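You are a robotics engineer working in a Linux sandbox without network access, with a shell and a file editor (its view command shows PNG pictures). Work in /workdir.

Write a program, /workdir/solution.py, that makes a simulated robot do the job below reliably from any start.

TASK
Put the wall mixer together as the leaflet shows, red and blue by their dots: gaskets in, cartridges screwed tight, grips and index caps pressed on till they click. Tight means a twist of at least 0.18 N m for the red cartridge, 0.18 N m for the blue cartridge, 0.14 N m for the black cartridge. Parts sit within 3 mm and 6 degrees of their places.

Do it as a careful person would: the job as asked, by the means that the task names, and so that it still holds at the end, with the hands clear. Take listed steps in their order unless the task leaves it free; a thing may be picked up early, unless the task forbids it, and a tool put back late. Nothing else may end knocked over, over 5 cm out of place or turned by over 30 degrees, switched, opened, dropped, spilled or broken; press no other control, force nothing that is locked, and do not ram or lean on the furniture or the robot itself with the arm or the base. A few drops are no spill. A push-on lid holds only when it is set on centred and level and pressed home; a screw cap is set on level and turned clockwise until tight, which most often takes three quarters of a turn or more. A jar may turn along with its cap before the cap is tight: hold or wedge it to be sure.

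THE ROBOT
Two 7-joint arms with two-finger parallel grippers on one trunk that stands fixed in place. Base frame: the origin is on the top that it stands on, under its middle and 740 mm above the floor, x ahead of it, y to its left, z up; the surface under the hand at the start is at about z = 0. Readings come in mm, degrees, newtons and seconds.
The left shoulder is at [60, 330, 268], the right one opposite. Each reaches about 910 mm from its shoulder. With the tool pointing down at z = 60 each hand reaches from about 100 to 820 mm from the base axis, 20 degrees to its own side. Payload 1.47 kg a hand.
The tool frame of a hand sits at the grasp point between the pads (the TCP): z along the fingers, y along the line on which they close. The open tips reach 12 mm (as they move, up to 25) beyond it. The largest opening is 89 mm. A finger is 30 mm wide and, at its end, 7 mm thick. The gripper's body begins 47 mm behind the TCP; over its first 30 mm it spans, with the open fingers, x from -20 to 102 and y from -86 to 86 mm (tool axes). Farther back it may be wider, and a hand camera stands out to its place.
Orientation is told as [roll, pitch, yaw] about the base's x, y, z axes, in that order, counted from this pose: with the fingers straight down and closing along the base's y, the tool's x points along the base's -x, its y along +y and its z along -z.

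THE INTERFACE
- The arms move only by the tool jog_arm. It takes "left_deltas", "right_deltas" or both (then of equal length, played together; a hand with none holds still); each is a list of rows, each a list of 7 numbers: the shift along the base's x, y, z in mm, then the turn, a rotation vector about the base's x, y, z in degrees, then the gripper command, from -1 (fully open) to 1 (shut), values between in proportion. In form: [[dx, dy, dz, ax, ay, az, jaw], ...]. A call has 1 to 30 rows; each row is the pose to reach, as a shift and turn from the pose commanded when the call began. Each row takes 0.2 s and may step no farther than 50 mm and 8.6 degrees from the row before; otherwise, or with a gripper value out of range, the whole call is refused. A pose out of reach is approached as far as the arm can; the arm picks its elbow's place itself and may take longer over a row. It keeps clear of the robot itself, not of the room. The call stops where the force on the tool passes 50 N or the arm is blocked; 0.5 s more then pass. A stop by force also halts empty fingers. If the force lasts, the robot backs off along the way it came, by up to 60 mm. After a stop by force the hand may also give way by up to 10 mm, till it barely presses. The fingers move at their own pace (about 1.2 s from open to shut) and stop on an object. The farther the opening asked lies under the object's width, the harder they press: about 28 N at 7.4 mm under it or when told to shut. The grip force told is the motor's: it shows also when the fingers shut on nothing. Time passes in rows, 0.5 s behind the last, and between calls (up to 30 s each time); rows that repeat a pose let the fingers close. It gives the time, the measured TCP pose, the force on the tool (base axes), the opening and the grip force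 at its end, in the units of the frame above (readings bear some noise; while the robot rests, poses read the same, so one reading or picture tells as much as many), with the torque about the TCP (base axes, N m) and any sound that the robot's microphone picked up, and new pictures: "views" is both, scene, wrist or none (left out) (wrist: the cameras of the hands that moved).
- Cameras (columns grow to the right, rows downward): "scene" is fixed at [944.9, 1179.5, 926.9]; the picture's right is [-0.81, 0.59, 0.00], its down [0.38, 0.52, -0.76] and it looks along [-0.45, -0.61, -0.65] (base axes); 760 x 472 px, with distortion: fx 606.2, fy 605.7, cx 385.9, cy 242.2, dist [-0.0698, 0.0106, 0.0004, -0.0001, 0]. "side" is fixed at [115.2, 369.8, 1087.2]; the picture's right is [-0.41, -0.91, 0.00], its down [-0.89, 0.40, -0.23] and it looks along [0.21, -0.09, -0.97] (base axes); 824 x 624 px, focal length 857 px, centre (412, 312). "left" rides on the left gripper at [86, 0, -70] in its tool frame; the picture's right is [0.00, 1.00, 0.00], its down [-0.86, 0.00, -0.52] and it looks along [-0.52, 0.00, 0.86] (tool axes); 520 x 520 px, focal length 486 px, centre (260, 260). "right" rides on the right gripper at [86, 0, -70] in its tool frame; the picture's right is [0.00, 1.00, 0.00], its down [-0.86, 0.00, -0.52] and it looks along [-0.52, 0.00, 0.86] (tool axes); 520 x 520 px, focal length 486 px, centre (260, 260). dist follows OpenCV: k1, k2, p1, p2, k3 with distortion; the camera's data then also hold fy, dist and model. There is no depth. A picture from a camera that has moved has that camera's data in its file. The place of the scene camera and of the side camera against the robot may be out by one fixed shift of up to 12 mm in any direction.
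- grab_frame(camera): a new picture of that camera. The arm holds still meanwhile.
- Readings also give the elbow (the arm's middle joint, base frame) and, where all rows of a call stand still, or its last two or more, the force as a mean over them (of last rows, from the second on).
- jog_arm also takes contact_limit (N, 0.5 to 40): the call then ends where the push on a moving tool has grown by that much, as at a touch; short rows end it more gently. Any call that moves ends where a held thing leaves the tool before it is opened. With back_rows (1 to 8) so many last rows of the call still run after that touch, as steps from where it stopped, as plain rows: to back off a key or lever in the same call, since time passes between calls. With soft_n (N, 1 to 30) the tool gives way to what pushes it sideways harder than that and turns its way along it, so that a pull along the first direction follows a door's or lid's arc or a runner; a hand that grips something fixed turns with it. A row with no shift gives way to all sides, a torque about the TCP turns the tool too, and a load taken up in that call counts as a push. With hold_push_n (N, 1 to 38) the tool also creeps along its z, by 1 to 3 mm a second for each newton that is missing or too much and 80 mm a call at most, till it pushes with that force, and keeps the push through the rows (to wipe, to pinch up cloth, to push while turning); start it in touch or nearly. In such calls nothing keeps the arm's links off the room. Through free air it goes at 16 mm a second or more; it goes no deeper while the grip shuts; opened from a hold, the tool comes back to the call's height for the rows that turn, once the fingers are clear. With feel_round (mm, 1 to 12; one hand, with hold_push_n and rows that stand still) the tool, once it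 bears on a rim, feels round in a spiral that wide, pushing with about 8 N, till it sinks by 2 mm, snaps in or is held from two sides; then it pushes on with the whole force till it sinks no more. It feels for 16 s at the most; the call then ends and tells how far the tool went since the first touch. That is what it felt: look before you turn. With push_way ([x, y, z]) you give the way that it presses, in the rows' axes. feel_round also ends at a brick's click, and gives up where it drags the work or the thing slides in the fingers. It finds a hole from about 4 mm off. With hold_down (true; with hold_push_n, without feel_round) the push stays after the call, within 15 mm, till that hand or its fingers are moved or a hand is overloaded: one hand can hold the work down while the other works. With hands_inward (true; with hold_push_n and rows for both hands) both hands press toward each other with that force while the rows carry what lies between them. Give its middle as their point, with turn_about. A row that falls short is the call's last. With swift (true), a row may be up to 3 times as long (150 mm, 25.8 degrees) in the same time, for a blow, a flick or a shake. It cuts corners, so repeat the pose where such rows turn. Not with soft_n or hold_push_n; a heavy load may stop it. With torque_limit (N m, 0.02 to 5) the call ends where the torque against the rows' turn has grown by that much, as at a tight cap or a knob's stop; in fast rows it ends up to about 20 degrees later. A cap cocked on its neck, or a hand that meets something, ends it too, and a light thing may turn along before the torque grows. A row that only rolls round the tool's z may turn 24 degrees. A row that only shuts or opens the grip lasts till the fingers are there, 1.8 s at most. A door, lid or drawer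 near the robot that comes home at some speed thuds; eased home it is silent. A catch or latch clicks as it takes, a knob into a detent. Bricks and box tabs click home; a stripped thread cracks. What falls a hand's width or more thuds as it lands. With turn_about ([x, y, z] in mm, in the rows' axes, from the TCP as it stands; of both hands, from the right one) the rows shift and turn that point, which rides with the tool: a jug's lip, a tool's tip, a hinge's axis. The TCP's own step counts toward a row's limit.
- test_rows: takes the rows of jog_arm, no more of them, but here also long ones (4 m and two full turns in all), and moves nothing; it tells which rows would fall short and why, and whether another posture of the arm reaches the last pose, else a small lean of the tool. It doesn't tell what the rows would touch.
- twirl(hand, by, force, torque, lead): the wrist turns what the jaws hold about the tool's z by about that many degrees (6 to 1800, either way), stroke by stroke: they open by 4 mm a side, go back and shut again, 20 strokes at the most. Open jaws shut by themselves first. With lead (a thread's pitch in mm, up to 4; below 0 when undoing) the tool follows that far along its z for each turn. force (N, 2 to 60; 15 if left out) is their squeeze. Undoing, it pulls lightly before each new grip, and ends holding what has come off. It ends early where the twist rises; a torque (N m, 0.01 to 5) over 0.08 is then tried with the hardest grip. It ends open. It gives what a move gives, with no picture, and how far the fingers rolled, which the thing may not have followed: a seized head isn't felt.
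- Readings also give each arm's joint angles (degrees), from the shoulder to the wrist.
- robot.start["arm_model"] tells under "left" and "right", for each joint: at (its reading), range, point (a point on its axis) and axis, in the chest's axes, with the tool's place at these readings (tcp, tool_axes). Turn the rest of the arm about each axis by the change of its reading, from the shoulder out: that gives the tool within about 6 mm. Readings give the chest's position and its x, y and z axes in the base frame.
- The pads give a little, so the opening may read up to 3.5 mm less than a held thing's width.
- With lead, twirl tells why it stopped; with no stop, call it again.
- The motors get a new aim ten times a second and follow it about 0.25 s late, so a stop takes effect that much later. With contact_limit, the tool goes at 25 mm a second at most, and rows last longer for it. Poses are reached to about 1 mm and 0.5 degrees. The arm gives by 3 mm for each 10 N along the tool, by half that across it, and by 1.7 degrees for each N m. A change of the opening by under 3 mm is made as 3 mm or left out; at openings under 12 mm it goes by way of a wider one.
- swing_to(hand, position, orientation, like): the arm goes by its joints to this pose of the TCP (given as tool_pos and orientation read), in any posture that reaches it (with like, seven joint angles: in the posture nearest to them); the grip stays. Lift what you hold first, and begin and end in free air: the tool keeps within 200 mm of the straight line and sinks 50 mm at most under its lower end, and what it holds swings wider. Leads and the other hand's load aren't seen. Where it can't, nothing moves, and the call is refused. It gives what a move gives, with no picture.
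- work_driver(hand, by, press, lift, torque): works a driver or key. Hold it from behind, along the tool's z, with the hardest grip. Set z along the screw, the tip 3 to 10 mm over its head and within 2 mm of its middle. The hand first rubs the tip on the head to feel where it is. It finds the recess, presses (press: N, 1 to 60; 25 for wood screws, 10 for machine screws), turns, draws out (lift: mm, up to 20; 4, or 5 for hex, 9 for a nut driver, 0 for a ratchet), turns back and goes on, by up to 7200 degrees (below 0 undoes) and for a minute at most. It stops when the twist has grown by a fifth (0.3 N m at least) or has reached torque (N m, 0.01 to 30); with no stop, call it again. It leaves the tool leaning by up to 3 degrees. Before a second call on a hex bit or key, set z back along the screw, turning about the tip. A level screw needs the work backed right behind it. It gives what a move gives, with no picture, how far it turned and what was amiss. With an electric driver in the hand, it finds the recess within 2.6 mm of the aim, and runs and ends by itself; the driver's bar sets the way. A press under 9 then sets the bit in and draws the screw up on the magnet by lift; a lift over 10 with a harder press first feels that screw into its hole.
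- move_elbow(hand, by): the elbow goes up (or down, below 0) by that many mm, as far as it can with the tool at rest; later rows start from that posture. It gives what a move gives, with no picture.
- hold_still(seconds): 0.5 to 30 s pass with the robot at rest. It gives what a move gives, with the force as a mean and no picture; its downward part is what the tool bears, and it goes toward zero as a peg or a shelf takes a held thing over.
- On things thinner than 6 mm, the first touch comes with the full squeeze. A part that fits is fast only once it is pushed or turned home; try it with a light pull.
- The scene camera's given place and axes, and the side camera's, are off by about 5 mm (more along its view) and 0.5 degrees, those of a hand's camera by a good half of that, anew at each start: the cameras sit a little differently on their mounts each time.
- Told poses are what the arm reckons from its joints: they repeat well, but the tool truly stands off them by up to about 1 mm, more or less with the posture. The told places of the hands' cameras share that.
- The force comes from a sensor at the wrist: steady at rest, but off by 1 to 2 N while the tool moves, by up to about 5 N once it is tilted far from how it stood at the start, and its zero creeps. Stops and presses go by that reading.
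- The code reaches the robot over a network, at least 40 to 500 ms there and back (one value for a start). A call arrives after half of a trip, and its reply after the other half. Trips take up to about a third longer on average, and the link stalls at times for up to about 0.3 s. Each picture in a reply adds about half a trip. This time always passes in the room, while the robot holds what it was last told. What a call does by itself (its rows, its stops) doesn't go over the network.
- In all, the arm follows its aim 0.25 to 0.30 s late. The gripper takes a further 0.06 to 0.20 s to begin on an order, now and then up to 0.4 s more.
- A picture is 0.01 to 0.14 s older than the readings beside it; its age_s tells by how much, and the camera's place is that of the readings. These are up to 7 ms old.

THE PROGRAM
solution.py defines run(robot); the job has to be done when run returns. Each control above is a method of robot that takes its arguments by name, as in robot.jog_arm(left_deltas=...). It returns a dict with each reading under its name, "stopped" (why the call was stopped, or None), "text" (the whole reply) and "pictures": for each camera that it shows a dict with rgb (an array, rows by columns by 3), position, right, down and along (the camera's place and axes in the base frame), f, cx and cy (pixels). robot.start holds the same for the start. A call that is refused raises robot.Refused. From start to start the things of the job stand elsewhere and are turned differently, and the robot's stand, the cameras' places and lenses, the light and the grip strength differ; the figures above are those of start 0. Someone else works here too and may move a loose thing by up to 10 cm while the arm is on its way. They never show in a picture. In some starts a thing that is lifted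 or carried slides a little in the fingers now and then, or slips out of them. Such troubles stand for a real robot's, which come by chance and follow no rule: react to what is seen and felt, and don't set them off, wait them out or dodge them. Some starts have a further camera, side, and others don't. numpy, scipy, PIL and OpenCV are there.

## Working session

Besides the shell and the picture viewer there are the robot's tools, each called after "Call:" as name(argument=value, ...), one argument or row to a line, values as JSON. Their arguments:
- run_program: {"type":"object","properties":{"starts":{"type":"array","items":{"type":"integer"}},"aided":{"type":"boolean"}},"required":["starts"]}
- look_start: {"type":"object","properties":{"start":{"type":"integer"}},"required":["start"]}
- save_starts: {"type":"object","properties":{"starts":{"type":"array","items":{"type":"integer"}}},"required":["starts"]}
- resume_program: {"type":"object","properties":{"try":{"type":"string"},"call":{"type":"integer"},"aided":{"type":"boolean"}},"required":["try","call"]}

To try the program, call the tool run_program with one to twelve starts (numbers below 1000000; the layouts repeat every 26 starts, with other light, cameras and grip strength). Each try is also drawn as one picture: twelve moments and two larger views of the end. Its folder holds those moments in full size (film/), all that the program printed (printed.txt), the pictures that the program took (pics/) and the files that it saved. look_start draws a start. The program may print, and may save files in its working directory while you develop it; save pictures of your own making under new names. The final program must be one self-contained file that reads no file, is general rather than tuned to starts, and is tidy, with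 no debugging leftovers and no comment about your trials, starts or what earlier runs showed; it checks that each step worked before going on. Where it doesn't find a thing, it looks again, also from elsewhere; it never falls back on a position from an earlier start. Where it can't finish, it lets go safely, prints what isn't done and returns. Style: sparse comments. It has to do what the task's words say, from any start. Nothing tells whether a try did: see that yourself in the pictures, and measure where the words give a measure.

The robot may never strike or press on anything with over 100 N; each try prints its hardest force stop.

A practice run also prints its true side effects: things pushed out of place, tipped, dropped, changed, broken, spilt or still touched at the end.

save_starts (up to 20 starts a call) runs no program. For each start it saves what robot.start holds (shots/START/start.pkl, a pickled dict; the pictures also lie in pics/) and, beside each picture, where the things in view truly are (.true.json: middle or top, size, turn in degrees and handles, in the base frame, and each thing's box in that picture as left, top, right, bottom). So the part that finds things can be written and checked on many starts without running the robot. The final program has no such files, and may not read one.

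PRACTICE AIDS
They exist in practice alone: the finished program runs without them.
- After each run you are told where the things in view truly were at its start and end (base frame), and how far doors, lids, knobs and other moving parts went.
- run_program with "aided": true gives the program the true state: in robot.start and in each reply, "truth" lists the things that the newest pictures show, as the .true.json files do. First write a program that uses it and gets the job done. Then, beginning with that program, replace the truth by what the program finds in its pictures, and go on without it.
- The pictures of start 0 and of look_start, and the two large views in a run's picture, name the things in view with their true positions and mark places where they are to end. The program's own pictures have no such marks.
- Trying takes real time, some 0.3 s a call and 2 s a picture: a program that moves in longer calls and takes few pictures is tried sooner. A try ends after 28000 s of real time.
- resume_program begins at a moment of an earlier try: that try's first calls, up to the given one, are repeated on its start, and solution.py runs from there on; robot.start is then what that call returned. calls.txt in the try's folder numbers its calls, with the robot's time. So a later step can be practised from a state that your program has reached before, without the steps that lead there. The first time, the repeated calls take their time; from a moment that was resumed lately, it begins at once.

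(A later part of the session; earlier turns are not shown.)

```bash
cd /workdir && ls && wc -l src/*.py && cat src/j_job.py
```

```text
__pycache__
build
dev
pics
py
runs
shots
solution.py
src
start0
tmp
   86 src/a_head.py
  101 src/b_arm.py
   49 src/c_space.py
  295 src/d_motion.py
  165 src/e_picture.py
   94 src/f_mixer.py
  244 src/f_parts.py
   59 src/f_things.py
   39 src/g_look.py
  210 src/h_table.py
  312 src/i_handle.py
  231 src/j_job.py
 1885 total


# Assembly

STEPS = [(form, colour) for form, colours in (
    ("gasket", ("red", "blue")), ("cartridge", SEAT_X), ("sleeve", SEAT_X), ("grip", ("red",)),
    ("diverter grip", ("black",)), ("grip", ("blue",)), ("cap", ("red", "blue"))) for colour in colours]
# Height of each part's foot where it meets what is on the seat, below which it may be let go, and where it is home.
LEVELS = {"gasket": (99, 102, 96), "cartridge": (99, 94, 85.5), "sleeve": (138, 91.5, 88), "grip": (138, 131.5, 126.5),
          "diverter grip": (137, 130.5, 125.5), "cap": (157, 153.7, 150)}
PRESSED = ("grip", "diverter grip", "cap")
HOVER = 20


class Assembly(Handler):
    """Fits the parts to the mixer."""

    def choose(self, form, colour):
        loose = [p for p in self.table.parts if p.form == form and p.colour in ("", colour) and not p.fitted]
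        if form == "grip":
            return max(loose, key=lambda p: p.redness * (1 if colour == "red" else -1))
        return min(loose, key=lambda p: p.centre is None)

    def seat(self, colour, z, hand=None):
        return self.table.mixer_for.get(hand or self.hand, self.table.mixer).seat(colour, z)

    def seat_stances(self, hand, part, colour, centre=None):
        """Stances over the seat for a part held upright at this centre in the tool frame."""
        (entry, _, home), (height, rise, deepest) = LEVELS[part.form], PINCH[part.form]
        if centre is None:
            centre = (tip(2 * part.radius) + height + rise - deepest - part.length / 2) * Z
        R = pointing(np.arange(0, 360, 15))
        P = self.seat(colour, part.length / 2, hand) - R @ centre
        skip = ["mixer", part] + [p for p in self.table.parts if p.fitted == colour]
        shape = padded(hand_balls(2 * part.radius + 14), 4)
        return self.rig.postures(hand, P + (entry + HOVER) * Z, R, np.zeros(len(R)), shape, skip, [P + home * Z])

    def install(self, form, colour):
        table, trouble = self.table, None
        self.fitters = [hand for hand in table.hands if any(self.seat_stances(hand, self.choose(form, colour), colour))]
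        if not self.fitters:
            raise Lost("no hand reaches the seat")
        for _ in range(28):
            part, self.rig.clicks = self.choose(form, colour), 0
            print("STEP", form, colour, _)
            try:
                placed, trouble = self.recover(part, colour, trouble) if trouble else self.bring(part, colour), None
                if placed:
                    self.fasten(part, colour)
                    part.fitted = colour
                    table.put(part, table.mixer.seat(colour, LEVELS[form][2] + part.length / 2))
                    return
            except Failed as failure:
                print(f"{form}, {colour} seat: {failure}; trying again")
                trouble = failure
        raise Lost("too many tries have failed")

    def bring(self, part, colour):
        """Takes the part a stage nearer to its seat; tells whether it is now on it."""
        if part.trust < (SEEN if part.upright() else EXAMINED):
            self.table.seek(part)
        if len(part.missed) > 3 and self.nudge(part):
            return False
        purpose, grasp = self.approach(part)
        if not grasp or self.choose(part.form, colour) is not part:
            return False
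        self.take(part, purpose, grasp)
        if purpose is FIT:
            self.place(part, colour)
        else:
            self.set_down()
        return purpose is FIT

    def place(self, part, colour):
        def foot():
            p, R = rig.pose(hand)
            return (p + R @ self.centre)[2] - part.length / 2

        rig, hand, (entry, rest, home) = self.rig, self.hand, LEVELS[part.form]
        stance = rig.carry_to(self.seat_stances(hand, part, colour, self.centre))
        if not stance:
            raise Failed("there is no way to the seat")
        for again in (False, True):
            self.check_hold(look=again)
            p = self.seat(colour, part.length / 2) - stance.R @ self.centre
            if not rig.jog(hand, p + (entry + 5) * Z, step=3, contact_limit=4):
                rig.jog(hand, p + (home - 3) * Z, step=0.7 if part.form == "gasket" else 1.5, contact_limit=3)
            print("   FOOT %.1f" % foot())
            for radius in (3, 6):
                if part.form != "gasket" and (foot() > rest or (part.form in PRESSED and radius == 3)):
                    rig.jog(hand, rows=4, hold_push_n=16, feel_round=radius)
                    print("   FOOT %.1f" % foot())
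            if foot() < rest or rig.clicks:
                self.let_go()
                return
            rig.jog(hand, stance.p, stance.R, step=4, contact_limit=15)
        raise Failed(f"the {part.name} does not go onto its seat")

    def fasten(self, part, colour):
        """Brings the part home, with the open hand round it, and checks that it is there."""
        rig, hand, part.trust = self.rig, self.hand, GUESSED
        # Feeling round leaves the commanded pose unknown; after a free move it can be read off.
        self.back_off(4)
        rig.aim[hand] = rig.pose(hand)
        if part.form == "gasket":
            self.centre_gasket(part, colour)
        elif part.form == "cartridge":
            self.tighten(part, colour)
        elif abs(self.feel_top(part, colour)) > 2.5 or (part.form in PRESSED and not rig.clicks):
            raise Failed(f"the {part.name} is not home")

    def feel_top(self, part, colour):
        """Touches the part from above, presses it on if it has to click, and tells how far it stands over its home."""
        rig, hand, opening = self.rig, self.hand, 28 if part.form == "sleeve" else 0
        top = self.seat(colour, LEVELS[part.form][2] + part.length + tip(opening))
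        rig.jog(hand, at_height(rig.aim[hand][0], top[2] + 20), step=10)
        rig.jaws(hand, opening)
        rig.jog(hand, top + 16 * Z)
        rig.jog(hand, top - 5 * Z, step=0.7 if part.form == "gasket" else 1.5, contact_limit=3)
        if part.form in PRESSED and rig.pose(hand)[0][2] > top[2] - 3:
            self.press()
        proud = rig.pose(hand)[0][2] - top[2]
        print("   TOP %.1f" % proud, part.form)
        rig.jog(hand, rig.aim[hand][0] + 50 * Z, step=15)
        return proud

    def centre_gasket(self, part, colour):
        """Checks by sight and touch that the gasket lies flat round its collar, and else lifts it there."""
        rig, hand, home = self.rig, self.hand, self.seat(colour, LEVELS["gasket"][2] + part.length / 2)
        for tolerance in (1.4, 1.4, 1.8, 2.2, 4):
            self.back_off(70)
            pictures = self.eyes.snap(hand), self.eyes.look([hand], home, 180, 45, skip=[part, "mixer"])
            views = [picture.without((), True) for picture in pictures if picture]
            first = part.match(views[-1], home, [Z], 8)
            if first.score < 0.4:
                break
            off = at_height(part.fit_freely(views, part.fit_freely(views, first)).centre - home, 0)
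            print("   SEATED %.2f" % first.score, off.round(1))
            stances = sorted(self.seat_stances(hand, part, colour), key=lambda s: s.cost + 100 * abs(s.R[:, 1] @ unit(off)))
            if not rig.go_first(stances, [part]):
                break
            if norm(off) < max(2, tolerance) and self.feel_top(part, colour) < tolerance:
                return
            p = home + (tip(2 * part.radius) - 1.5) * Z
            rig.jaws(hand, 2 * part.radius + 14)
            rig.jog(hand, p + off + 15 * Z, step=15)
            rig.jog(hand, p + off, step=2, contact_limit=3)
            self.pinch_lightly(2 * part.radius)
            for shift in (off + 7 * Z, 7 * Z, 0):
                rig.jog(hand, p + shift, step=1, contact_limit=3)
            rig.jaws(hand, 2 * part.radius + 14)
        raise Failed("the gasket does not lie on its seat")

    def tighten(self, part, colour):
        """Screws the cartridge in till it is both tight and down, if need be from another posture."""
        rig, hand, opening, proud = self.rig, self.hand, 2 * part.radius + 14, 6
        for tolerance in (1.5, 3, 3, 3):
            rig.jog(hand, self.seat(colour, 103 + proud + tip(26)), step=4, contact_limit=5)
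            strokes = (rig.call("twirl", hand=hand, by=1800, force=15, torque=0.35, lead=1.8) for _ in range(3))
            stopped = next((reply["stopped"] for reply in strokes if reply["stopped"]), "")
            rig.aim[hand], posture = rig.pose(hand), rig.joints(hand)
            rig.jaws(hand, opening)
            proud = self.feel_top(part, colour)
            if "torque asked for" in stopped and abs(proud) < tolerance:
                return
            if not -3 < proud < 9:
                raise Failed(f"the {part.name} is not in its thread")
            rig.jaws(hand, opening)
            stances = [s for s in self.seat_stances(hand, part, colour) if np.abs(s.q - posture).max() > 30]
            rig.go_first(sorted(stances, key=lambda s: np.abs(s.q[2::2]).sum()), [part])
        raise Lost(f"the {part.name} does not screw home")

    def press(self):
        rig, hand = self.rig, self.hand
        for _ in range(3):
            rig.jog(hand, rows=12, hold_push_n=38, soft_n=3)
            if rig.clicks:
                return
            rig.jog(hand, rig.pose(hand)[0] + 5 * Z)
            rig.jog(hand, rig.aim[hand][0] - 25 * Z, step=1, contact_limit=40)

    def shows_on_seat(self, part, colour, picture, heights):
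        view = picture.without((), True)
        home = self.seat(colour, LEVELS[part.form][2] + part.length / 2)
        first = max((part.match(view, home + height * Z, [Z], 2) for height in heights), key=lambda s: s.score)
        fitted = part.fit_freely([view], first)
        print("   SEATED %.2f %.2f" % (first.score, fitted.score), (fitted.centre - home).round(1))
        return first.score > (0.45 if part.form in ("gasket", "cap") else 0.3) and fitted.score > 0.6

    def recover(self, part, colour, trouble):
        """Frees the hand after a failure; tells whether the part has slipped right onto its seat."""
        rig, table = self.rig, self.table
        if self.part and isinstance(trouble, Slipped):
            self.let_go()
            fall = part.centre - np.arange(0, part.centre[2], 2)[:, None] * Z
            landed = np.minimum(rig.space.distance(fall, [part]), fall[:, 2]) < min(part.radius, part.length / 2) + 2
            table.put(part, fall[landed.argmax()], Z, GUESSED)
            if norm((part.centre - self.seat(colour, 0))[:2]) < 20 and rig.go_first(self.seat_stances(self.hand, part, colour), [part]):
                entry, _, home = LEVELS[part.form]
                rig.jaws(self.hand, 2 * part.radius + 14)
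                self.back_off(30)
                return self.shows_on_seat(part, colour, self.eyes.snap(self.hand), np.arange(0, min(entry - home, 12), 2))
        caught = self.back_off(40)
        if self.part and caught:
            self.let_go()
            self.back_off()
        elif self.part:
            self.set_down()
        return False

    def withdraw(self):
        with contextlib.suppress(Failed):
            if self.part:
                self.put_back()
        for hand in HANDS:
            with contextlib.suppress(Failed):
                self.rig.park(hand)


def run(robot):
    parts = [Part(form, colour if form in ("cartridge", "diverter grip", "cap") else "") for form, colour in STEPS]
    table, left = Table(Rig(robot), parts), list(STEPS)
    assembly = Assembly(table)
    try:
        table.explore()
        while left:
            assembly.install(*left[0])
            left.pop(0)
    except (Failed, Lost) as reason:
        print(f"Stopped: {reason}. Not done: " + ", ".join(f"{form} on the {colour} seat" for form, colour in left))
    assembly.withdraw()
```

```bash
cd /workdir && cat dev/hook.py && cat dev/e23.py && cat build && cat dev/show
```

```text
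import pickle,time,sys,traceback
LOG={'n':0,'last':[],'sum':[]}
_picture_of=picture_of
def picture_of(rig,camera,data,mount=np.zeros(6)):
    d={k:v for k,v in data.items() if k!='rgb'}
    f=sys._getframe(1);names=[];held=None
    while f:
        names.append(f.f_code.co_name);me=f.f_locals.get('self')
        if isinstance(me,Handler) and me.part: held=(me.part.form,me.part.colour,me.centre,me.axis)
        if isinstance(me,Table): LOG['table']=me
        f=f.f_back
    tag=[n for n in names if n not in('snap','look','<listcomp>')][0];m=LOG['table'].mixer
    pickle.dump({'pic':d,'png':cv2.imencode('.png',data['rgb'][...,::-1])[1],'camera':camera,'mount':mount,'tag':tag,'truth':LOG['last'],'held':held,'mixer':m and (*m.p[:2],m.yaw),'step':LOG.get('step'),'state':{k:v for k,v in rig.now.items() if k not in('pictures','truth','text')}},open(f"x_{LOG['n']:03d}.pkl",'wb'))
    info=''
    if held and LOG['last']:
        p,R=rig.pose(camera);c=p+R@held[2];t=min(LOG['last'],key=lambda t:norm(c-t['centre']))
        info=f"true {t['name']} off {((t['centre']-c)@R).round(1)} tilt {t['tilt']}"
    if tag=='centre_gasket' and LOG['last']:
        col=LOG['step'].split()[-2];c=m.seat(col,0)
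        info=' '.join(f"{t['name']} {(t['centre']-c).round(1)} t{t['tilt']};" for t in LOG['last'] if norm((t['centre']-c)[:2])<30)
    print('   pic',LOG['n'],tag,info);LOG['n']+=1
    return _picture_of(rig,camera,data,mount)
_put=Table.put
def put(self,part,centre,axis=Z,trust=SEEN):
    old=part.centre;_put(self,part,centre,axis,trust);info=''
    if LOG['last'] and sys._getframe(1).f_code.co_name in('confirm','examine'):
        t=min(LOG['last'],key=lambda t:norm(centre-t['centre']));info=f"true {t['name']} off {(t['centre']-centre).round(1)} tilt {t['tilt']}"
    print('   put',sys._getframe(1).f_code.co_name,part.name,centre.round(1),axis.round(2),'new' if old is None else 'moved %.1f'%norm(centre-old),info)
Table.put=put
_approach=Handler.approach
def approach(self,part):
    t=time.process_time();purpose,g=_approach(self,part)
    if g: print('   PLAN',self.hand,{id(FIT):'fit',id(STAND):'stand',id(LAY):'lay',id(FREE):'free',id(MOVE):'move'}[id(purpose)],'pitch,bank',np.degrees(np.arcsin(g.R[2,:2])).round(),'tilt',g.tilt,'held',((part.centre-g.P)@g.R).round(1),'spare %.0f cost %.0f red %.0f cpu %.1f'%(g.opening-g.width,g.cost,part.redness,time.process_time()-t))
    else: print('unconfirmed',part.name)
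    return purpose,g
Handler.approach=approach
class Spy:
    def __init__(s,r): s.r=r;s.start=r.start;s.Refused=r.Refused;LOG['last']=r.start.get('truth',[])
    def __getattr__(s,name):
        f=getattr(s.r,name)
        def g(**k):
            LOG['calls']=LOG.get('calls',0)+1
            try: r=f(**k)
            except s.Refused as e: LOG['calls']-=1;print('   !! REFUSED',name,str(e)[:200],{a:np.round(b).tolist() for a,b in k.items() if a in('position','like')});raise
            if name=='grab_frame': LOG['last']=r.get('truth',[]);return r
            h=k.get('hand') or ('left' if 'left_deltas' in k else 'right')
            extra=[l[:200].replace('stopped: the force on the tool changed by as much as was asked','TOUCH').split('; the commanded')[0] for l in r['text'].split('\n') if not l.startswith(('left_','right_','chest','time_s','stops so far','head pan')) and 'joints allow' not in l]
            o={a:b for a,b in k.items() if a not in('hand','position','orientation','like') and 'deltas' not in a}
            dq=f" dq {np.abs(np.array(k['like'])-r[h+'_joint angles']).max():.0f}" if 'like' in k else ''
            LOG['t']=r['time_s']
            print(f"   #{LOG['calls']} {r['time_s']:.0f} {name[:5]} {h[0]}",r[h+'_tool_pos'],np.round(r[h+'_orientation']).astype(int).tolist(),*(('q',np.round(r[h+'_joint angles']).astype(int).tolist(),dq) if name!='jog_arm' else ()),'F',r[h+'_ft_force'],'w',r[h+'_grip_width'],r[h+'_gripper_force'],o or '',extra or '')
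            return r
        return g
_print=print
def print(*a,**k):
    t=' '.join(map(str,a))
    if t.startswith('STEP'): LOG['step']=t[5:]
    elif not t.startswith(' '): LOG['sum'].append(f"[{LOG.get('step')} #{LOG.get('calls',0)}] {t.strip().split(' seat: ')[-1].replace('; trying again','')[:70]}")
    _print(*a,**k)
_run=run
def run(robot):
    try: _run(Spy(robot))
    except Exception: _print(traceback.format_exc());LOG['sum'].append('EXC '+traceback.format_exc()[-200:])
    _print(' '*2500);_print('SUMMARY t=%.0f cpu=%.0f'%(LOG.get('t',0),time.process_time()),' | '.join(LOG['sum'])[:1100])

def run(robot):
    part=Part("gasket");rig=Rig(robot);rig.now['pictures']=robot.grab_frame(camera='left')['pictures'];T=Table(rig,[part]);LOG['table']=T;LOG['step']='gasket blue 0';h='right';T.hands=[h,'left']
    T.mixer=T.mixer_for[h]=Mixer(291.713,-349.7125,-89.95);rig.space.solids['mixer']=T.mixer.solids()
    T.eyes.mount[h]=np.array([-2.144,1.161,3.218,-0.158,0.023,-0.0255]);rig.space.solids['leaflet']=leaflet_solids(Place(570,-426,-84));rig.space.floor=60
    A=Assembly(T);A.hand=h;R0=rig.aim[h][1];col='blue'
    A.centre_gasket(part,col)
    for off in ([1.2,0,0],[-1.6,0,0],[0,2,0],[2.2,0,0],[-2,-2,0],[0,-1.4,0],[3,0,0],[1.3,1.3,0],[-5,2,0]):
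        print('STEP gasket blue',''.join(map(str,off)))
        try:
            rig.jaws(h,46);c=A.seat(col,0);rig.jog(h,c+170*Z,R0);rig.jog(h,c+(96.6+tip(31.6))*Z,step=3,contact_limit=4)
            A.pinch_lightly(31.6);rig.jog(h,c+128*Z,step=2);rig.jog(h,c+128*Z+off);rig.jog(h,c+124.5*Z+off,step=.7,contact_limit=3);rig.jaws(h,46)
            A.centre_gasket(part,col)
        except Failed as e: print(e);break
#!/bin/bash
cd /workdir; cat src/*.py "$@" > solution.py; python3 -m py_compile solution.py && wc -l solution.py
#!/bin/bash
# show RUN 'from' 'to'
awk "/$2/{f=1} f&&/$3/{exit} f" /workdir/runs/$1/printed.txt | sed 's/, /,/g; s/^ *//; s/jog_a/j/; s/{.contact_limit.: \([0-9]*\)}/c\1/' | grep -v "^pic" | cut -c1-${4:-260}
```

```bash
cd /workdir && ./build dev/hook.py && cat src/a_head.py src/b_arm.py src/c_space.py src/d_motion.py
```

```text
1951 solution.py
"""Assembles the wall mixer: gaskets, cartridges, sleeves, grips and index caps."""
import collections
import contextlib
import copy
import functools
import heapq
import itertools
import math

import cv2
import numpy as np
from scipy.ndimage import maximum_filter
from scipy.optimize import least_squares
from scipy.spatial.transform import Rotation

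X, Y, Z = np.eye(3)
DOWN = np.diag([-1.0, 1.0, -1.0])
HANDS = ("left", "right")
OPEN = 89.0


class Failed(Exception):
    """A step did not work out, but may be tried again."""


class Slipped(Failed):
    def __init__(self):
        super().__init__("the part slipped out of the fingers")


class Lost(Exception):
    """The job cannot go on."""


# Geometry

def norm(v):
    return np.linalg.norm(v, axis=-1)


def unit(v):
    return v / np.maximum(norm(v), 1e-9)[..., None]


def turn(axis, degrees):
    return Rotation.from_rotvec(np.multiply.outer(degrees, axis), degrees=True).as_matrix()


def rotvec(R):
    return Rotation.from_matrix(R).as_rotvec(degrees=True)


def heading(v):
    return np.degrees(np.arctan2(v[..., 1], v[..., 0]))


def wrap(degrees, period=360.0):
    return (degrees + period / 2) % period - period / 2


def at_height(p, z):
    return np.array([p[0], p[1], z], float)


def pointing(yaw, tilt=0.0):
    """Tool axes with the camera looking towards yaw; a positive tilt lifts the camera."""
    return turn(Z, yaw) @ turn(Y, tilt) @ DOWN


def frame_along(axis):
    side = unit(np.cross(axis, X if abs(axis[0]) < 0.8 else Y))
    return np.stack([np.cross(side, axis), side, axis], 1)


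def grid(*axes):
    return np.stack(np.meshgrid(*axes, indexing="ij"), -1).reshape(-1, len(axes)).astype(float)


def ring(count):
    return turn(Z, np.arange(count) * 360 / count) @ X


def tip(width):
    """How far the fingertips reach beyond the TCP at this opening."""
    return np.sqrt(55.0 ** 2 - (width / 2 - 9.0) ** 2) - 30.04


# Arms and free space

def beads(a, b, radius, n):
    return np.c_[np.linspace(a, b, n), np.broadcast_to(radius, n)]


# Balls (x, y, z, radius) round each link of the upright right arm, measured from its shoulder.
LINK_BALLS = [
    np.vstack([beads([0, 0, -225], [0, 0, -60], 49, 5)]),
    np.vstack([beads([0, 0, 0], [0, 40, 0], 51, 2)]),
    np.vstack([beads([0, 72, 0], [0, 72, 120], 49, 4), beads([0, 0, 135], [0, 0, 190], 48, 2), [[0, 36, 130, 47]]]),
    np.vstack([beads([10, 0, 235], [52, 0, 293], 47, 3), [[52, -40, 293, 47]]]),
    np.vstack([beads([52, -66, 293], [-22, -60, 380], 46, 4), beads([-25, 0, 390], [-25, 0, 450], 45, 2)]),
    np.vstack([beads([-25, 0, 490], [-25, -25, 520], 40, 2), beads([-25, -52, 550], [-25, -52, 635], 36, 3)]),
    np.vstack([beads([-25, 0, 635], [-105, 0, 615], 44, 3), beads([-101, 0, 660], [-101, 0, 700], 41, 2),
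               [[-62, 0, 670, 40]]]),
]
BODY_BALLS = np.vstack([
    beads([0, -10, -130], [0, 10, -130], 38, 2), beads([0, -22, -92], [0, 22, -92], 31, 3),
    beads([0, -29, -64], [0, 29, -64], 25, 3), beads([-39, 0, -106], [-39, 0, -94], 21, 2),
    beads([45, 0, -113], [65, 0, -101], 10, 2), beads([0, 48, -162], [0, -48, -162], 13, 2),
    [[87, 0, -85, 21], [0, 0, -160, 39]]])


def finger_balls(width):
    y, z = width / 2, tip(width)
    finger = np.vstack([
        beads([-11.5, y + 3.5, z - 3.5], [11.5, y + 3.5, z - 3.5], 3.6, 4),
        beads([-10, y + 5, z - 15], [10, y + 5, z - 15], [5, 8, 5], 3),
        beads([-10, y + 5, z - 28], [10, y + 5, z - 28], [5, 8, 5], 3),
        [[0, y + 9, z - 44, 14], [0, y + 23, z - 57, 11], [0, 1.34 * y + 34, 1.65 * z - 89, 11]]])
    return np.vstack([finger, finger * [1, -1, 1, 1]])


def hand_balls(width):
    """Balls round the gripper, in the tool frame."""
    return np.vstack([BODY_BALLS, finger_balls(width)])


class Arm:
    """Kinematics of one arm, worked out for many postures at a time."""

    def __init__(self, model, chest, chest_axes):
        self.points = np.array(model["point"]) @ chest_axes + chest
        self.axes = unit(np.array(model["axis"]) @ chest_axes)
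        self.low, self.high = np.array(model["range"]).T
        self.shoulder = self.points[0].copy()
        self.tcp = np.array(model["tcp"]) @ chest_axes + chest
        self.tool_axes = (np.array(model["tool_axes"]) @ chest_axes).T
        for i, angle in enumerate(model["at"]):
            R, p = turn(self.axes[i], -angle), self.points[i]
            self.points[i + 1:] = (self.points[i + 1:] - p) @ R.T + p
            self.axes[i + 1:] = self.axes[i + 1:] @ R.T
            self.tcp, self.tool_axes = R @ (self.tcp - p) + p, R @ self.tool_axes
        self.sense = np.sign(self.axes[0, 2])

    def links(self, Q):
        R, t = np.tile(np.eye(3), (len(Q), 1, 1)), np.zeros((len(Q), 3))
        frames = [(R, t)]
        for q, axis, point in zip(np.radians(Q).T[..., None, None], self.axes, self.points):
            K = np.cross(np.eye(3), axis)
            turned = R @ (np.eye(3) + np.sin(q) * K + (1 - np.cos(q)) * (K @ K))
            R, t = turned, t + (R - turned) @ point
            frames.append((R, t))
        return frames

    def tool(self, frames):
        R, t = frames[-1]
        return R @ self.tcp + t, R @ self.tool_axes

    def solve(self, P, R, Q, rounds=25):
        """Postures near Q that put the tool at P, R, and which of them get there."""
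        Q = np.array(Q, float)
        for _ in range(rounds):
            frames = self.links(Q)
            p, r = self.tool(frames)
            miss = np.c_[(P - p) / 300, np.radians(rotvec(R @ r.transpose(0, 2, 1)))]
            if norm(miss).max() < 1e-3:
                break
            axes = np.stack([f[0] @ a for f, a in zip(frames, self.axes)], 1)
            points = np.stack([f[0] @ c + f[1] for f, c in zip(frames, self.points)], 1)
            J = np.concatenate([np.cross(axes, p[:, None] - points) / 300, axes], 2)
            eased = J * np.clip(np.minimum(Q - self.low, self.high - Q) / 25 - 0.22, 0.02, 1)[..., None]
            step = eased @ np.linalg.solve(J.transpose(0, 2, 1) @ eased + 1e-3 * np.eye(6), miss[..., None])
            step = np.degrees(step[..., 0])
            step /= np.maximum(1, np.abs(step).max(1, keepdims=True) / 20)
            Q = np.clip(Q + step, self.low + 6, self.high - 6)
        return Q, norm(miss) < 4e-3

    def balls(self, Q, hand):
        """Centres, radii and link numbers of the balls round the arm; the hand counts as link 7."""
        frames = self.links(Q)
        p, r = self.tool(frames)
        centres = [(b[:, :3] * [1, self.sense, 1] + self.shoulder) @ R.transpose(0, 2, 1) + t[:, None]
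                   for b, (R, t) in zip(LINK_BALLS, frames)]
        centres.append(hand[:, :3] @ r.transpose(0, 2, 1) + p[:, None])
        groups = LINK_BALLS + [hand]
        return (np.concatenate(centres, 1), np.concatenate([b[:, 3] for b in groups]),
                np.repeat(np.arange(8), [len(b) for b in groups]))


def box(centre, R, size, margin):
    return np.asarray(centre, float), R, np.asarray(size) / 2, 0.0, margin


def cylinder(foot, axis, radius, height, margin):
    return foot + axis * height / 2, frame_along(axis), Z * height / 2, radius, margin


def distance_to(solid, points):
    centre, R, half, radius, margin = solid
    q = np.abs((points - centre) @ R) - half
    side = np.hypot(np.maximum(q[..., 0], 0), np.maximum(q[..., 1], 0)) - radius
    inside = np.minimum(np.maximum(side, q[..., 2]), 0)
    return np.hypot(np.maximum(side, 0), np.maximum(q[..., 2], 0)) + inside - margin


class Space:
    """What the arms keep clear of: solids by name, a floor and a fence along the table's edges."""

    def __init__(self, arms):
        self.solids = {"pole": [box([-55, 0, 60], np.eye(3), [215, 96, 120], 8),
                                cylinder(np.array([-15.0, 0, 90]), unit(Z - X / 4), 40, 900, 15)],
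                       "feet": [cylinder(at_height(arm.shoulder, 0), Z, 64, 11, 2) for arm in arms],
                       "guards": [box(at_height(arm.shoulder + 13 * X, 64), np.eye(3), np.zeros(3), 75) for arm in arms]}
        self.floor = 0.0
        self.fence = np.zeros((0, 3)), np.zeros(0)

    def but(self, skip):
        return [solid for thing, solids in self.solids.items() if thing not in skip for solid in solids]

    def distance(self, points, skip=()):
        """Distance to the nearest solid."""
        flat = points.reshape(-1, 3)
        low, high = flat.min(0, initial=9999), flat.max(0, initial=-9999)
        nearest = np.full(len(flat), 200.0)
        for solid in self.but(skip):
            extent = norm(solid[2]) + solid[3] + 80
            if norm(np.clip(solid[0], low, high) - solid[0]) < extent:
                near = np.flatnonzero(flat[:, 2] < solid[0][2] + extent)
                nearest[near] = np.minimum(nearest[near], distance_to(solid, flat[near]))
        return nearest.reshape(points.shape[:-1])

    def gaps(self, centres, radii, skip=()):
        """Free room round each ball."""
        normals, offsets = self.fence
        fence = (offsets - centres @ normals.T).min(-1, initial=200.0)
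        return np.minimum(np.minimum(self.distance(centres, skip), fence), centres[..., 2] - self.floor) - radii


# Motion

Stance = collections.namedtuple("Stance", "hand q p R index cost")
# Starting postures for the search: elbow up, with the wrist plain, sideways or folded over.
SEEDS = np.array([[0, 15, 0, 120, 0, 45, 0], [90, -40, -70, 160, -80, 35, 20], [-90, -40, 70, 160, 80, 35, -20],
                  [-70, -20, 55, 150, -155, -40, 165], [70, -20, -55, 150, 155, -40, -165]], float)


def opposite(hand):
    return HANDS[hand == HANDS[0]]


def padded(shape, by):
    return shape + [0, 0, 0, by]


def ball_gap(a, a_radii, b, b_radii):
    squares = (a * a).sum(-1)[:, :, None] + (b * b).sum(-1)[:, None] - 2 * a @ b.transpose(0, 2, 1)
    return (np.sqrt(np.maximum(squares, 0)) - a_radii[:, None] - b_radii).min((1, 2))


def strain(arm, Q):
    """How awkward each posture is."""
    limits = np.maximum(25 - np.minimum(Q - arm.low, arm.high - Q), 0).sum(1)
    return (0.4 * limits + 0.1 * np.abs(Q[:, 2]) + 0.05 * np.abs(Q[:, 4]) + 0.5 * np.maximum(12 - np.abs(Q[:, 5]), 0)
            + 0.5 * np.maximum(50 - Q[:, 3], 0))


def shortest_way(start, goal, nodes, free):
    """The nodes that lead to the goal in few and short legs; a leg is tested only when its turn comes."""
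    queue, left = [(0, 0, (start,))], {start, goal, *nodes}
    while queue:
        _, cost, way = heapq.heappop(queue)
        if way[-1] in left and (len(way) == 1 or free(*way[-2:])):
            if way[-1] == goal:
                return way[1:] or way
            left.remove(way[-1])
            for node in left:
                farther = cost + 150 + math.dist(way[-1], node)
                heapq.heappush(queue, (farther + 150 * (node != goal) + math.dist(node, goal), farther, (*way, node)))
    return None


class Rig:
    """The robot with its newest readings and commanded poses; plans and makes moves."""

    def __init__(self, robot):
        self.robot, self.now = robot, dict(robot.start)
        chest = np.array(self.now["chest position"]), np.array(self.now["chest axes"])
        self.arms = {hand: Arm(self.now["arm_model"][hand], *chest) for hand in HANDS}
        self.space = Space(self.arms.values())
        self.aim = {hand: self.pose(hand) for hand in HANDS}
        self.opening = {hand: self.width(hand) for hand in HANDS}
        self.load = {hand: np.zeros((0, 4)) for hand in HANDS}
        self.trail = {hand: [] for hand in HANDS}
        self.rest, self.clicks = {}, 0

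    def pose(self, hand):
        R = Rotation.from_euler("xyz", self.now[hand + "_orientation"], degrees=True).as_matrix()
        return np.array(self.now[hand + "_tool_pos"], float), R @ DOWN

    def joints(self, hand):
        return np.array(self.now[hand + "_joint angles"], float)

    def width(self, hand):
        return self.now[hand + "_grip_width"]

    def squeeze(self, hand):
        return self.now[hand + "_gripper_force"]

    def shape(self, hand):
        return np.vstack([hand_balls(self.width(hand)), self.load[hand]])

    def call(self, control, **arguments):
        reply = getattr(self.robot, control)(**arguments)
        self.now.update(reply)
        self.clicks += any(line.startswith("heard") and ("snap" in line or "click" in line) for line in reply["text"].splitlines())
        return reply

    def clearance(self, hand, Q, shape, skip=(), parked=True):
        """Least free room round the arm in each posture; the other arm counts as parked if it can be."""
        centres, radii, link = self.arms[hand].balls(Q, shape)
        moving, outer = link >= 3, np.r_[np.zeros(np.sum(link < 7), bool), shape[:, 2] > -120]
        gaps = self.space.gaps(centres[:, moving], (radii + 12 * (link < 6))[moving], skip).min(1)
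        for near, far, slack in ((link >= 6, link <= 3, 28), (link == 7, link == 4, 12), (link == 5, link <= 2, 8),
                                 (outer, link == 5, 8)):
            gaps = np.minimum(gaps, ball_gap(centres[:, near], radii[near], centres[:, far], radii[far]) - slack)
        other = opposite(hand)
        q = self.rest[other].q if parked and other in self.rest else self.joints(other)
        theirs, sizes, _ = self.arms[other].balls(q[None], self.shape(other))
        return np.minimum(gaps, ball_gap(centres[:, moving], radii[moving], theirs, sizes) - 20)

    def postures(self, hand, P, R, cost, shape, skip=(), ends=(), count=60):
        """Free postures for the best of the tool poses P, R, cheapest first.

        Each of ends holds further places, one for each pose, that a straight move has to reach.
        """
        arm, stages = self.arms[hand], [P, *ends]
        centres = np.concatenate([shape[:, :3] @ R.transpose(0, 2, 1) + p[:, None] for p in stages], 1)
        radii = np.tile(shape[:, 3], len(stages))
        free = self.space.gaps(centres, radii, skip).min(1) > 0
        reach = np.max([norm(p - 247 * R[:, :, 2] - arm.shoulder) for p in stages], 0)
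        order = [i for i in np.argsort(cost) if free[i] and reach[i] < 725 and cost[i] < np.inf]
        for first in range(0, len(order), count):
            index = np.repeat(order[first:first + count], len(SEEDS) + 1)
            Q, good = self.seeds(hand, P[index], R[index]), True
            price = cost[index]
            for k, p in reversed(list(enumerate(stages))):
                before = Q
                Q, reached = arm.solve(p[index], R[index], Q, 40 if k == len(ends) else 12)
                good = good & reached & ((k == len(ends)) | (np.abs(Q - before).max(1) < 50))
                index, Q, price, good = index[good], Q[good], price[good], good[good]
                if not len(Q):
                    break
                gaps = self.clearance(hand, Q, shape, skip)
                good = (gaps > 0) & (Q[:, 3] > 32) & (Q[:, 3] < 173)
                price = price + (strain(arm, Q) + 0.5 * np.maximum(15 - gaps, 0)) / len(stages)
            price = price + (0.25 if len(self.load[hand]) else 0.04) * np.abs(Q - self.joints(hand)).max(1)
            yield from (Stance(hand, Q[j], P[index[j]], R[index[j]], index[j], price[j]) for j in np.argsort(price) if good[j])

    def seeds(self, hand, P, R):
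        arm, Q = self.arms[hand], np.resize(np.vstack([np.zeros(7), SEEDS]), (len(P), 7))
        bearing = heading(P - 247 * R[:, :, 2] - arm.shoulder)
        Q[:, 0] += bearing
        Q[:, 6] = wrap(Q[:, 6] + bearing - heading(R[:, :, 1]) - 90)
        Q[:, 0::2] *= arm.sense
        Q[::len(SEEDS) + 1] = self.joints(hand)
        return np.clip(Q, arm.low + 6, arm.high - 6)

    def passable(self, hand, a, b, skip):
        arm = self.arms[hand]
        Q = np.linspace(a, b, int(np.abs(b - a).max() / 2.5) + 3)
        p, _ = arm.tool(arm.links(Q))
        gaps = self.clearance(hand, Q, self.shape(hand), skip, parked=False)
        need = np.minimum(0.12 * np.minimum(norm(p - p[0]), norm(p - p[-1])), 15)
        return bool((gaps >= need + np.linspace(min(gaps[0], 0), 0, len(Q)) - 1).all())

    def above(self, hand, q):
        """Postures that lead from q into the open."""
        arm = self.arms[hand]
        (p,), (R,) = arm.tool(arm.links(q[None]))
        out = at_height(p - arm.shoulder, 0)
        inward = unit(out) * (np.clip(norm(out), 300, 520) - norm(out))
        P = np.array([p + 90 * Z + inward / 3, at_height(p + inward, max(p[2], 370))])
        Q, good = arm.solve(P, R, np.tile(q, (2, 1)))
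        return list(Q[good])

    def route(self, hand, goal, skip):
        """Postures to pass through on a free way to the goal; from a tight corner it leads back the way the arm came."""
        start, arm = self.joints(hand), self.arms[hand]
        middle = (start + goal) / 2
        tucked = [np.r_[j1, j2, 0, j4, middle[4], j6, middle[6]] for j1 in (middle[0], start[0], goal[0])
                  for j2, j4, j6 in ((-20, 105, 90), (-10, 75, 60), (10, 80, 90))]
        usual = self.above(hand, start) + self.above(hand, goal) + list(np.clip(tucked, arm.low + 6, arm.high - 6))
        raised = [np.r_[j1, j2, 0, j4, q[4:]] for j1 in (start[0], goal[0]) for q in (start, goal)
                  for j2, j4 in ((-70, 150), (-60, 110), (-25, 110))]
        free = functools.cache(lambda a, b: self.passable(hand, np.array(a), np.array(b), skip))
        for nodes in (np.array(usual), np.array(usual + raised + self.trail[hand][-12:])):
            nodes = nodes[self.clearance(hand, nodes, self.shape(hand), skip, False) > 5]
            way = shortest_way(tuple(start), tuple(goal), map(tuple, nodes), free)
            if way:
                return list(np.array(way))
        return None

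    def travel(self, stance, skip=()):
        way = self.route(stance.hand, stance.q, skip)
        return way is not None and all(self.swing(stance.hand, q, (stance.p, stance.R) if q is way[-1] else None) for q in way)

    def go_first(self, stances, skip=()):
        """Takes a hand to the first stance that it can get to, once the other arm has made room."""
        for stance in itertools.islice(stances, 6):
            self.park(opposite(stance.hand))
            if self.travel(stance, skip):
                return stance
        return None

    def low_path(self, stance):
        """Tool poses in short steps that lead to the stance, no higher than the things on the way call for."""
        (p, R), shape = self.aim[stance.hand], self.shape(stance.hand)
        spin, lifts = rotvec(stance.R @ R.T), np.arange(0, 240, 6)
        share = np.linspace(0, 1, int(max(norm(stance.p - p) / 10, norm(spin) / 6)) + 2)
        P = np.linspace(*(at_height(end, min(p[2], stance.p[2])) for end in (p, stance.p)), len(share))
        centres = shape[:, :3] @ (turn(spin, share) @ R).transpose(0, 2, 1) + P[:, None]
        blocked = self.space.gaps(centres[:, None] + lifts[:, None, None] * Z, shape[:, 3]).min(2) < 8
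        need = maximum_filter(((lifts + 6) * blocked).max(1), 3)
        P = np.vstack([p, P + need[:, None] * Z, stance.p])
        P[:, 2] = np.minimum(np.maximum.accumulate(P[:, 2]), np.maximum.accumulate(P[::-1, 2])[::-1])
        path = np.c_[P, np.r_[0, share, 1]]
        rows = np.r_[0, np.cumsum(np.maximum(norm(np.diff(P, axis=0)) / 15, np.diff(path[:, 3]) * norm(spin) / 6))]
        path = np.array([np.interp(np.linspace(0, rows[-1], int(rows[-1]) + 2)[1:], rows, column) for column in path.T])
        return path[:3].T, turn(spin, path[3]) @ R

    def glide(self, stance):
        """Goes slowly along the low path if the arm can follow it; tells whether it got there."""
        hand, (P, R) = stance.hand, self.low_path(stance)
        Q = [self.joints(hand)]
        for pose in zip(P, R):
            (q,), (reached,) = self.arms[hand].solve(*pose, [Q[-1]], 8)
            if not reached or np.abs(q - Q[-1]).max() > 20:
                return False
            Q.append(q)
        gaps = self.clearance(hand, np.array(Q), self.shape(hand), parked=False)
        if np.abs(Q[-1] - stance.q).max() > 70 or gaps.min() < min(gaps[0], gaps[-1], 0) - 1:
            return False
        for first in range(0, len(P), 30):
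            self.follow(hand, P[first:first + 30], R[first:first + 30])
            if norm(self.pose(hand)[0] - P[:first + 30][-1]) > 3:
                return False
        return True

    def carry_to(self, stances):
        low, high = itertools.tee(itertools.islice(stances, 10))
        return next(filter(self.glide, low), None) or self.go_first(high)

    def park(self, hand):
        rest = self.rest.get(hand)
        if rest and np.abs(self.joints(hand) - rest.q).max() > 3 and self.travel(rest):
            self.rest[hand] = rest._replace(q=self.joints(hand))

    def choose_rest(self, hand, busy):
        """Picks a folded stance for this arm that keeps it far from the busy points."""
        arm, options = self.arms[hand], grid(np.arange(-120, 121, 20), [200, 300], [460, 560])
        P = turn(Z, options[:, 0]) @ X * options[:, 1:2] + at_height(arm.shoulder, 0) + options[:, 2:] * Z
        stances = self.postures(hand, P, pointing(options[:, 0] + 180), np.zeros(len(P)), padded(hand_balls(OPEN), 30))

        def nuisance(stance):
            (centres,), _, link = arm.balls(stance.q[None], BODY_BALLS)
            return stance.cost - 0.2 * norm(centres[link >= 3, None] - busy).min()

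        self.rest.pop(hand, None)
        for stance in sorted(stances, key=nuisance)[:8]:
            if self.route(hand, stance.q, ()):
                self.rest[hand] = stance
                break

    def fence_in(self, points, mixer=None):
        """Keeps the arms over the table, since walls may stand round it; the side before the spout is open."""
        yaws = np.arange(0, 90, 0.5) if mixer is None else mixer.yaw + np.arange(-15, 15, 0.5)
        R = min(turn(Z, yaws), key=lambda r: np.prod(np.ptp(points @ r, axis=0)[:2]))
        normals = np.array([Y, X, -X, -Y])[:4 if mixer is None else 3] @ R.T
        shoulders = np.array([arm.shoulder for arm in self.arms.values()])
        self.space.fence = normals, np.maximum((points @ normals.T).max(0) - 25, (shoulders @ normals.T).max(0) + 200)

    def swing(self, hand, q, pose=None, splits=5):
        """Goes to this posture, in legs short enough for the joints to move evenly; tells whether it got there."""
        arm = self.arms[hand]
        Q = np.linspace(self.joints(hand), q, 21)
        P, axes = arm.tool(arm.links(Q))
        p, R = pose or (P[-1], axes[-1])
        bow, sag = norm(P - np.linspace(P[0], p, len(P))).max(), min(P[0, 2], p[2]) - P[:, 2].min()
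        if not splits or (bow < 170 and sag < 35):
            orientation = Rotation.from_matrix(R @ DOWN).as_euler("xyz", degrees=True).tolist()
            try:
                reply = self.call("swing_to", hand=hand, position=p.tolist(), orientation=orientation, like=q.tolist())
            except self.robot.Refused:
                if not splits or np.abs(q - Q[0]).max() < 12:
                    return False
            else:
                self.trail[hand].append(q)
                self.arrive(hand, reply, p, R)
                if reply["stopped"]:
                    raise Failed(reply["stopped"])
                return True
        return self.swing(hand, Q[10], None, splits - 1) and self.swing(hand, q, pose, splits - 1)

    def arrive(self, hand, reply, p, R):
        here = self.pose(hand)
        self.aim[hand] = here if reply["stopped"] or norm(here[0] - p) > 2 else (p, R)
        if "left the tool" in (reply["stopped"] or ""):
            raise Slipped()

    def follow(self, hand, P, R, **options):
        p0, R0 = self.aim[hand]
        jaw = np.full(len(P), np.clip(1 - 2 * self.opening[hand] / OPEN, -1, 1))
        reply = self.call("jog_arm", **{hand + "_deltas": np.c_[P - p0, rotvec(R @ R0.T), jaw].tolist()}, **options)
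        self.arrive(hand, reply, P[-1], R[-1])
        return reply

    def jog(self, hand, p=None, R=None, step=40.0, rows=1, **options):
        """Moves the tool along a straight line; tells whether it ended at a touch."""
        p0, R0 = self.aim[hand]
        p, spin = p0 if p is None else p, np.zeros(3) if R is None else rotvec(R @ R0.T)
        rows = int(min(30, max(rows, np.ceil(norm(p - p0) / step), np.ceil(norm(spin) / 7))))
        share = np.arange(1, rows + 1) / rows
        reply = self.follow(hand, p0 + np.outer(share, p - p0), turn(spin, share) @ R0, **options)
        if "on the row's line" in (reply["stopped"] or ""):
            way = unit(p - p0)
            self.aim[hand] = p0 + way * ((self.pose(hand)[0] - p0) @ way), turn(spin, 1) @ R0
        return bool(reply["stopped"])

    def jaws(self, hand, opening):
        self.opening[hand] = opening
        return self.jog(hand)
```

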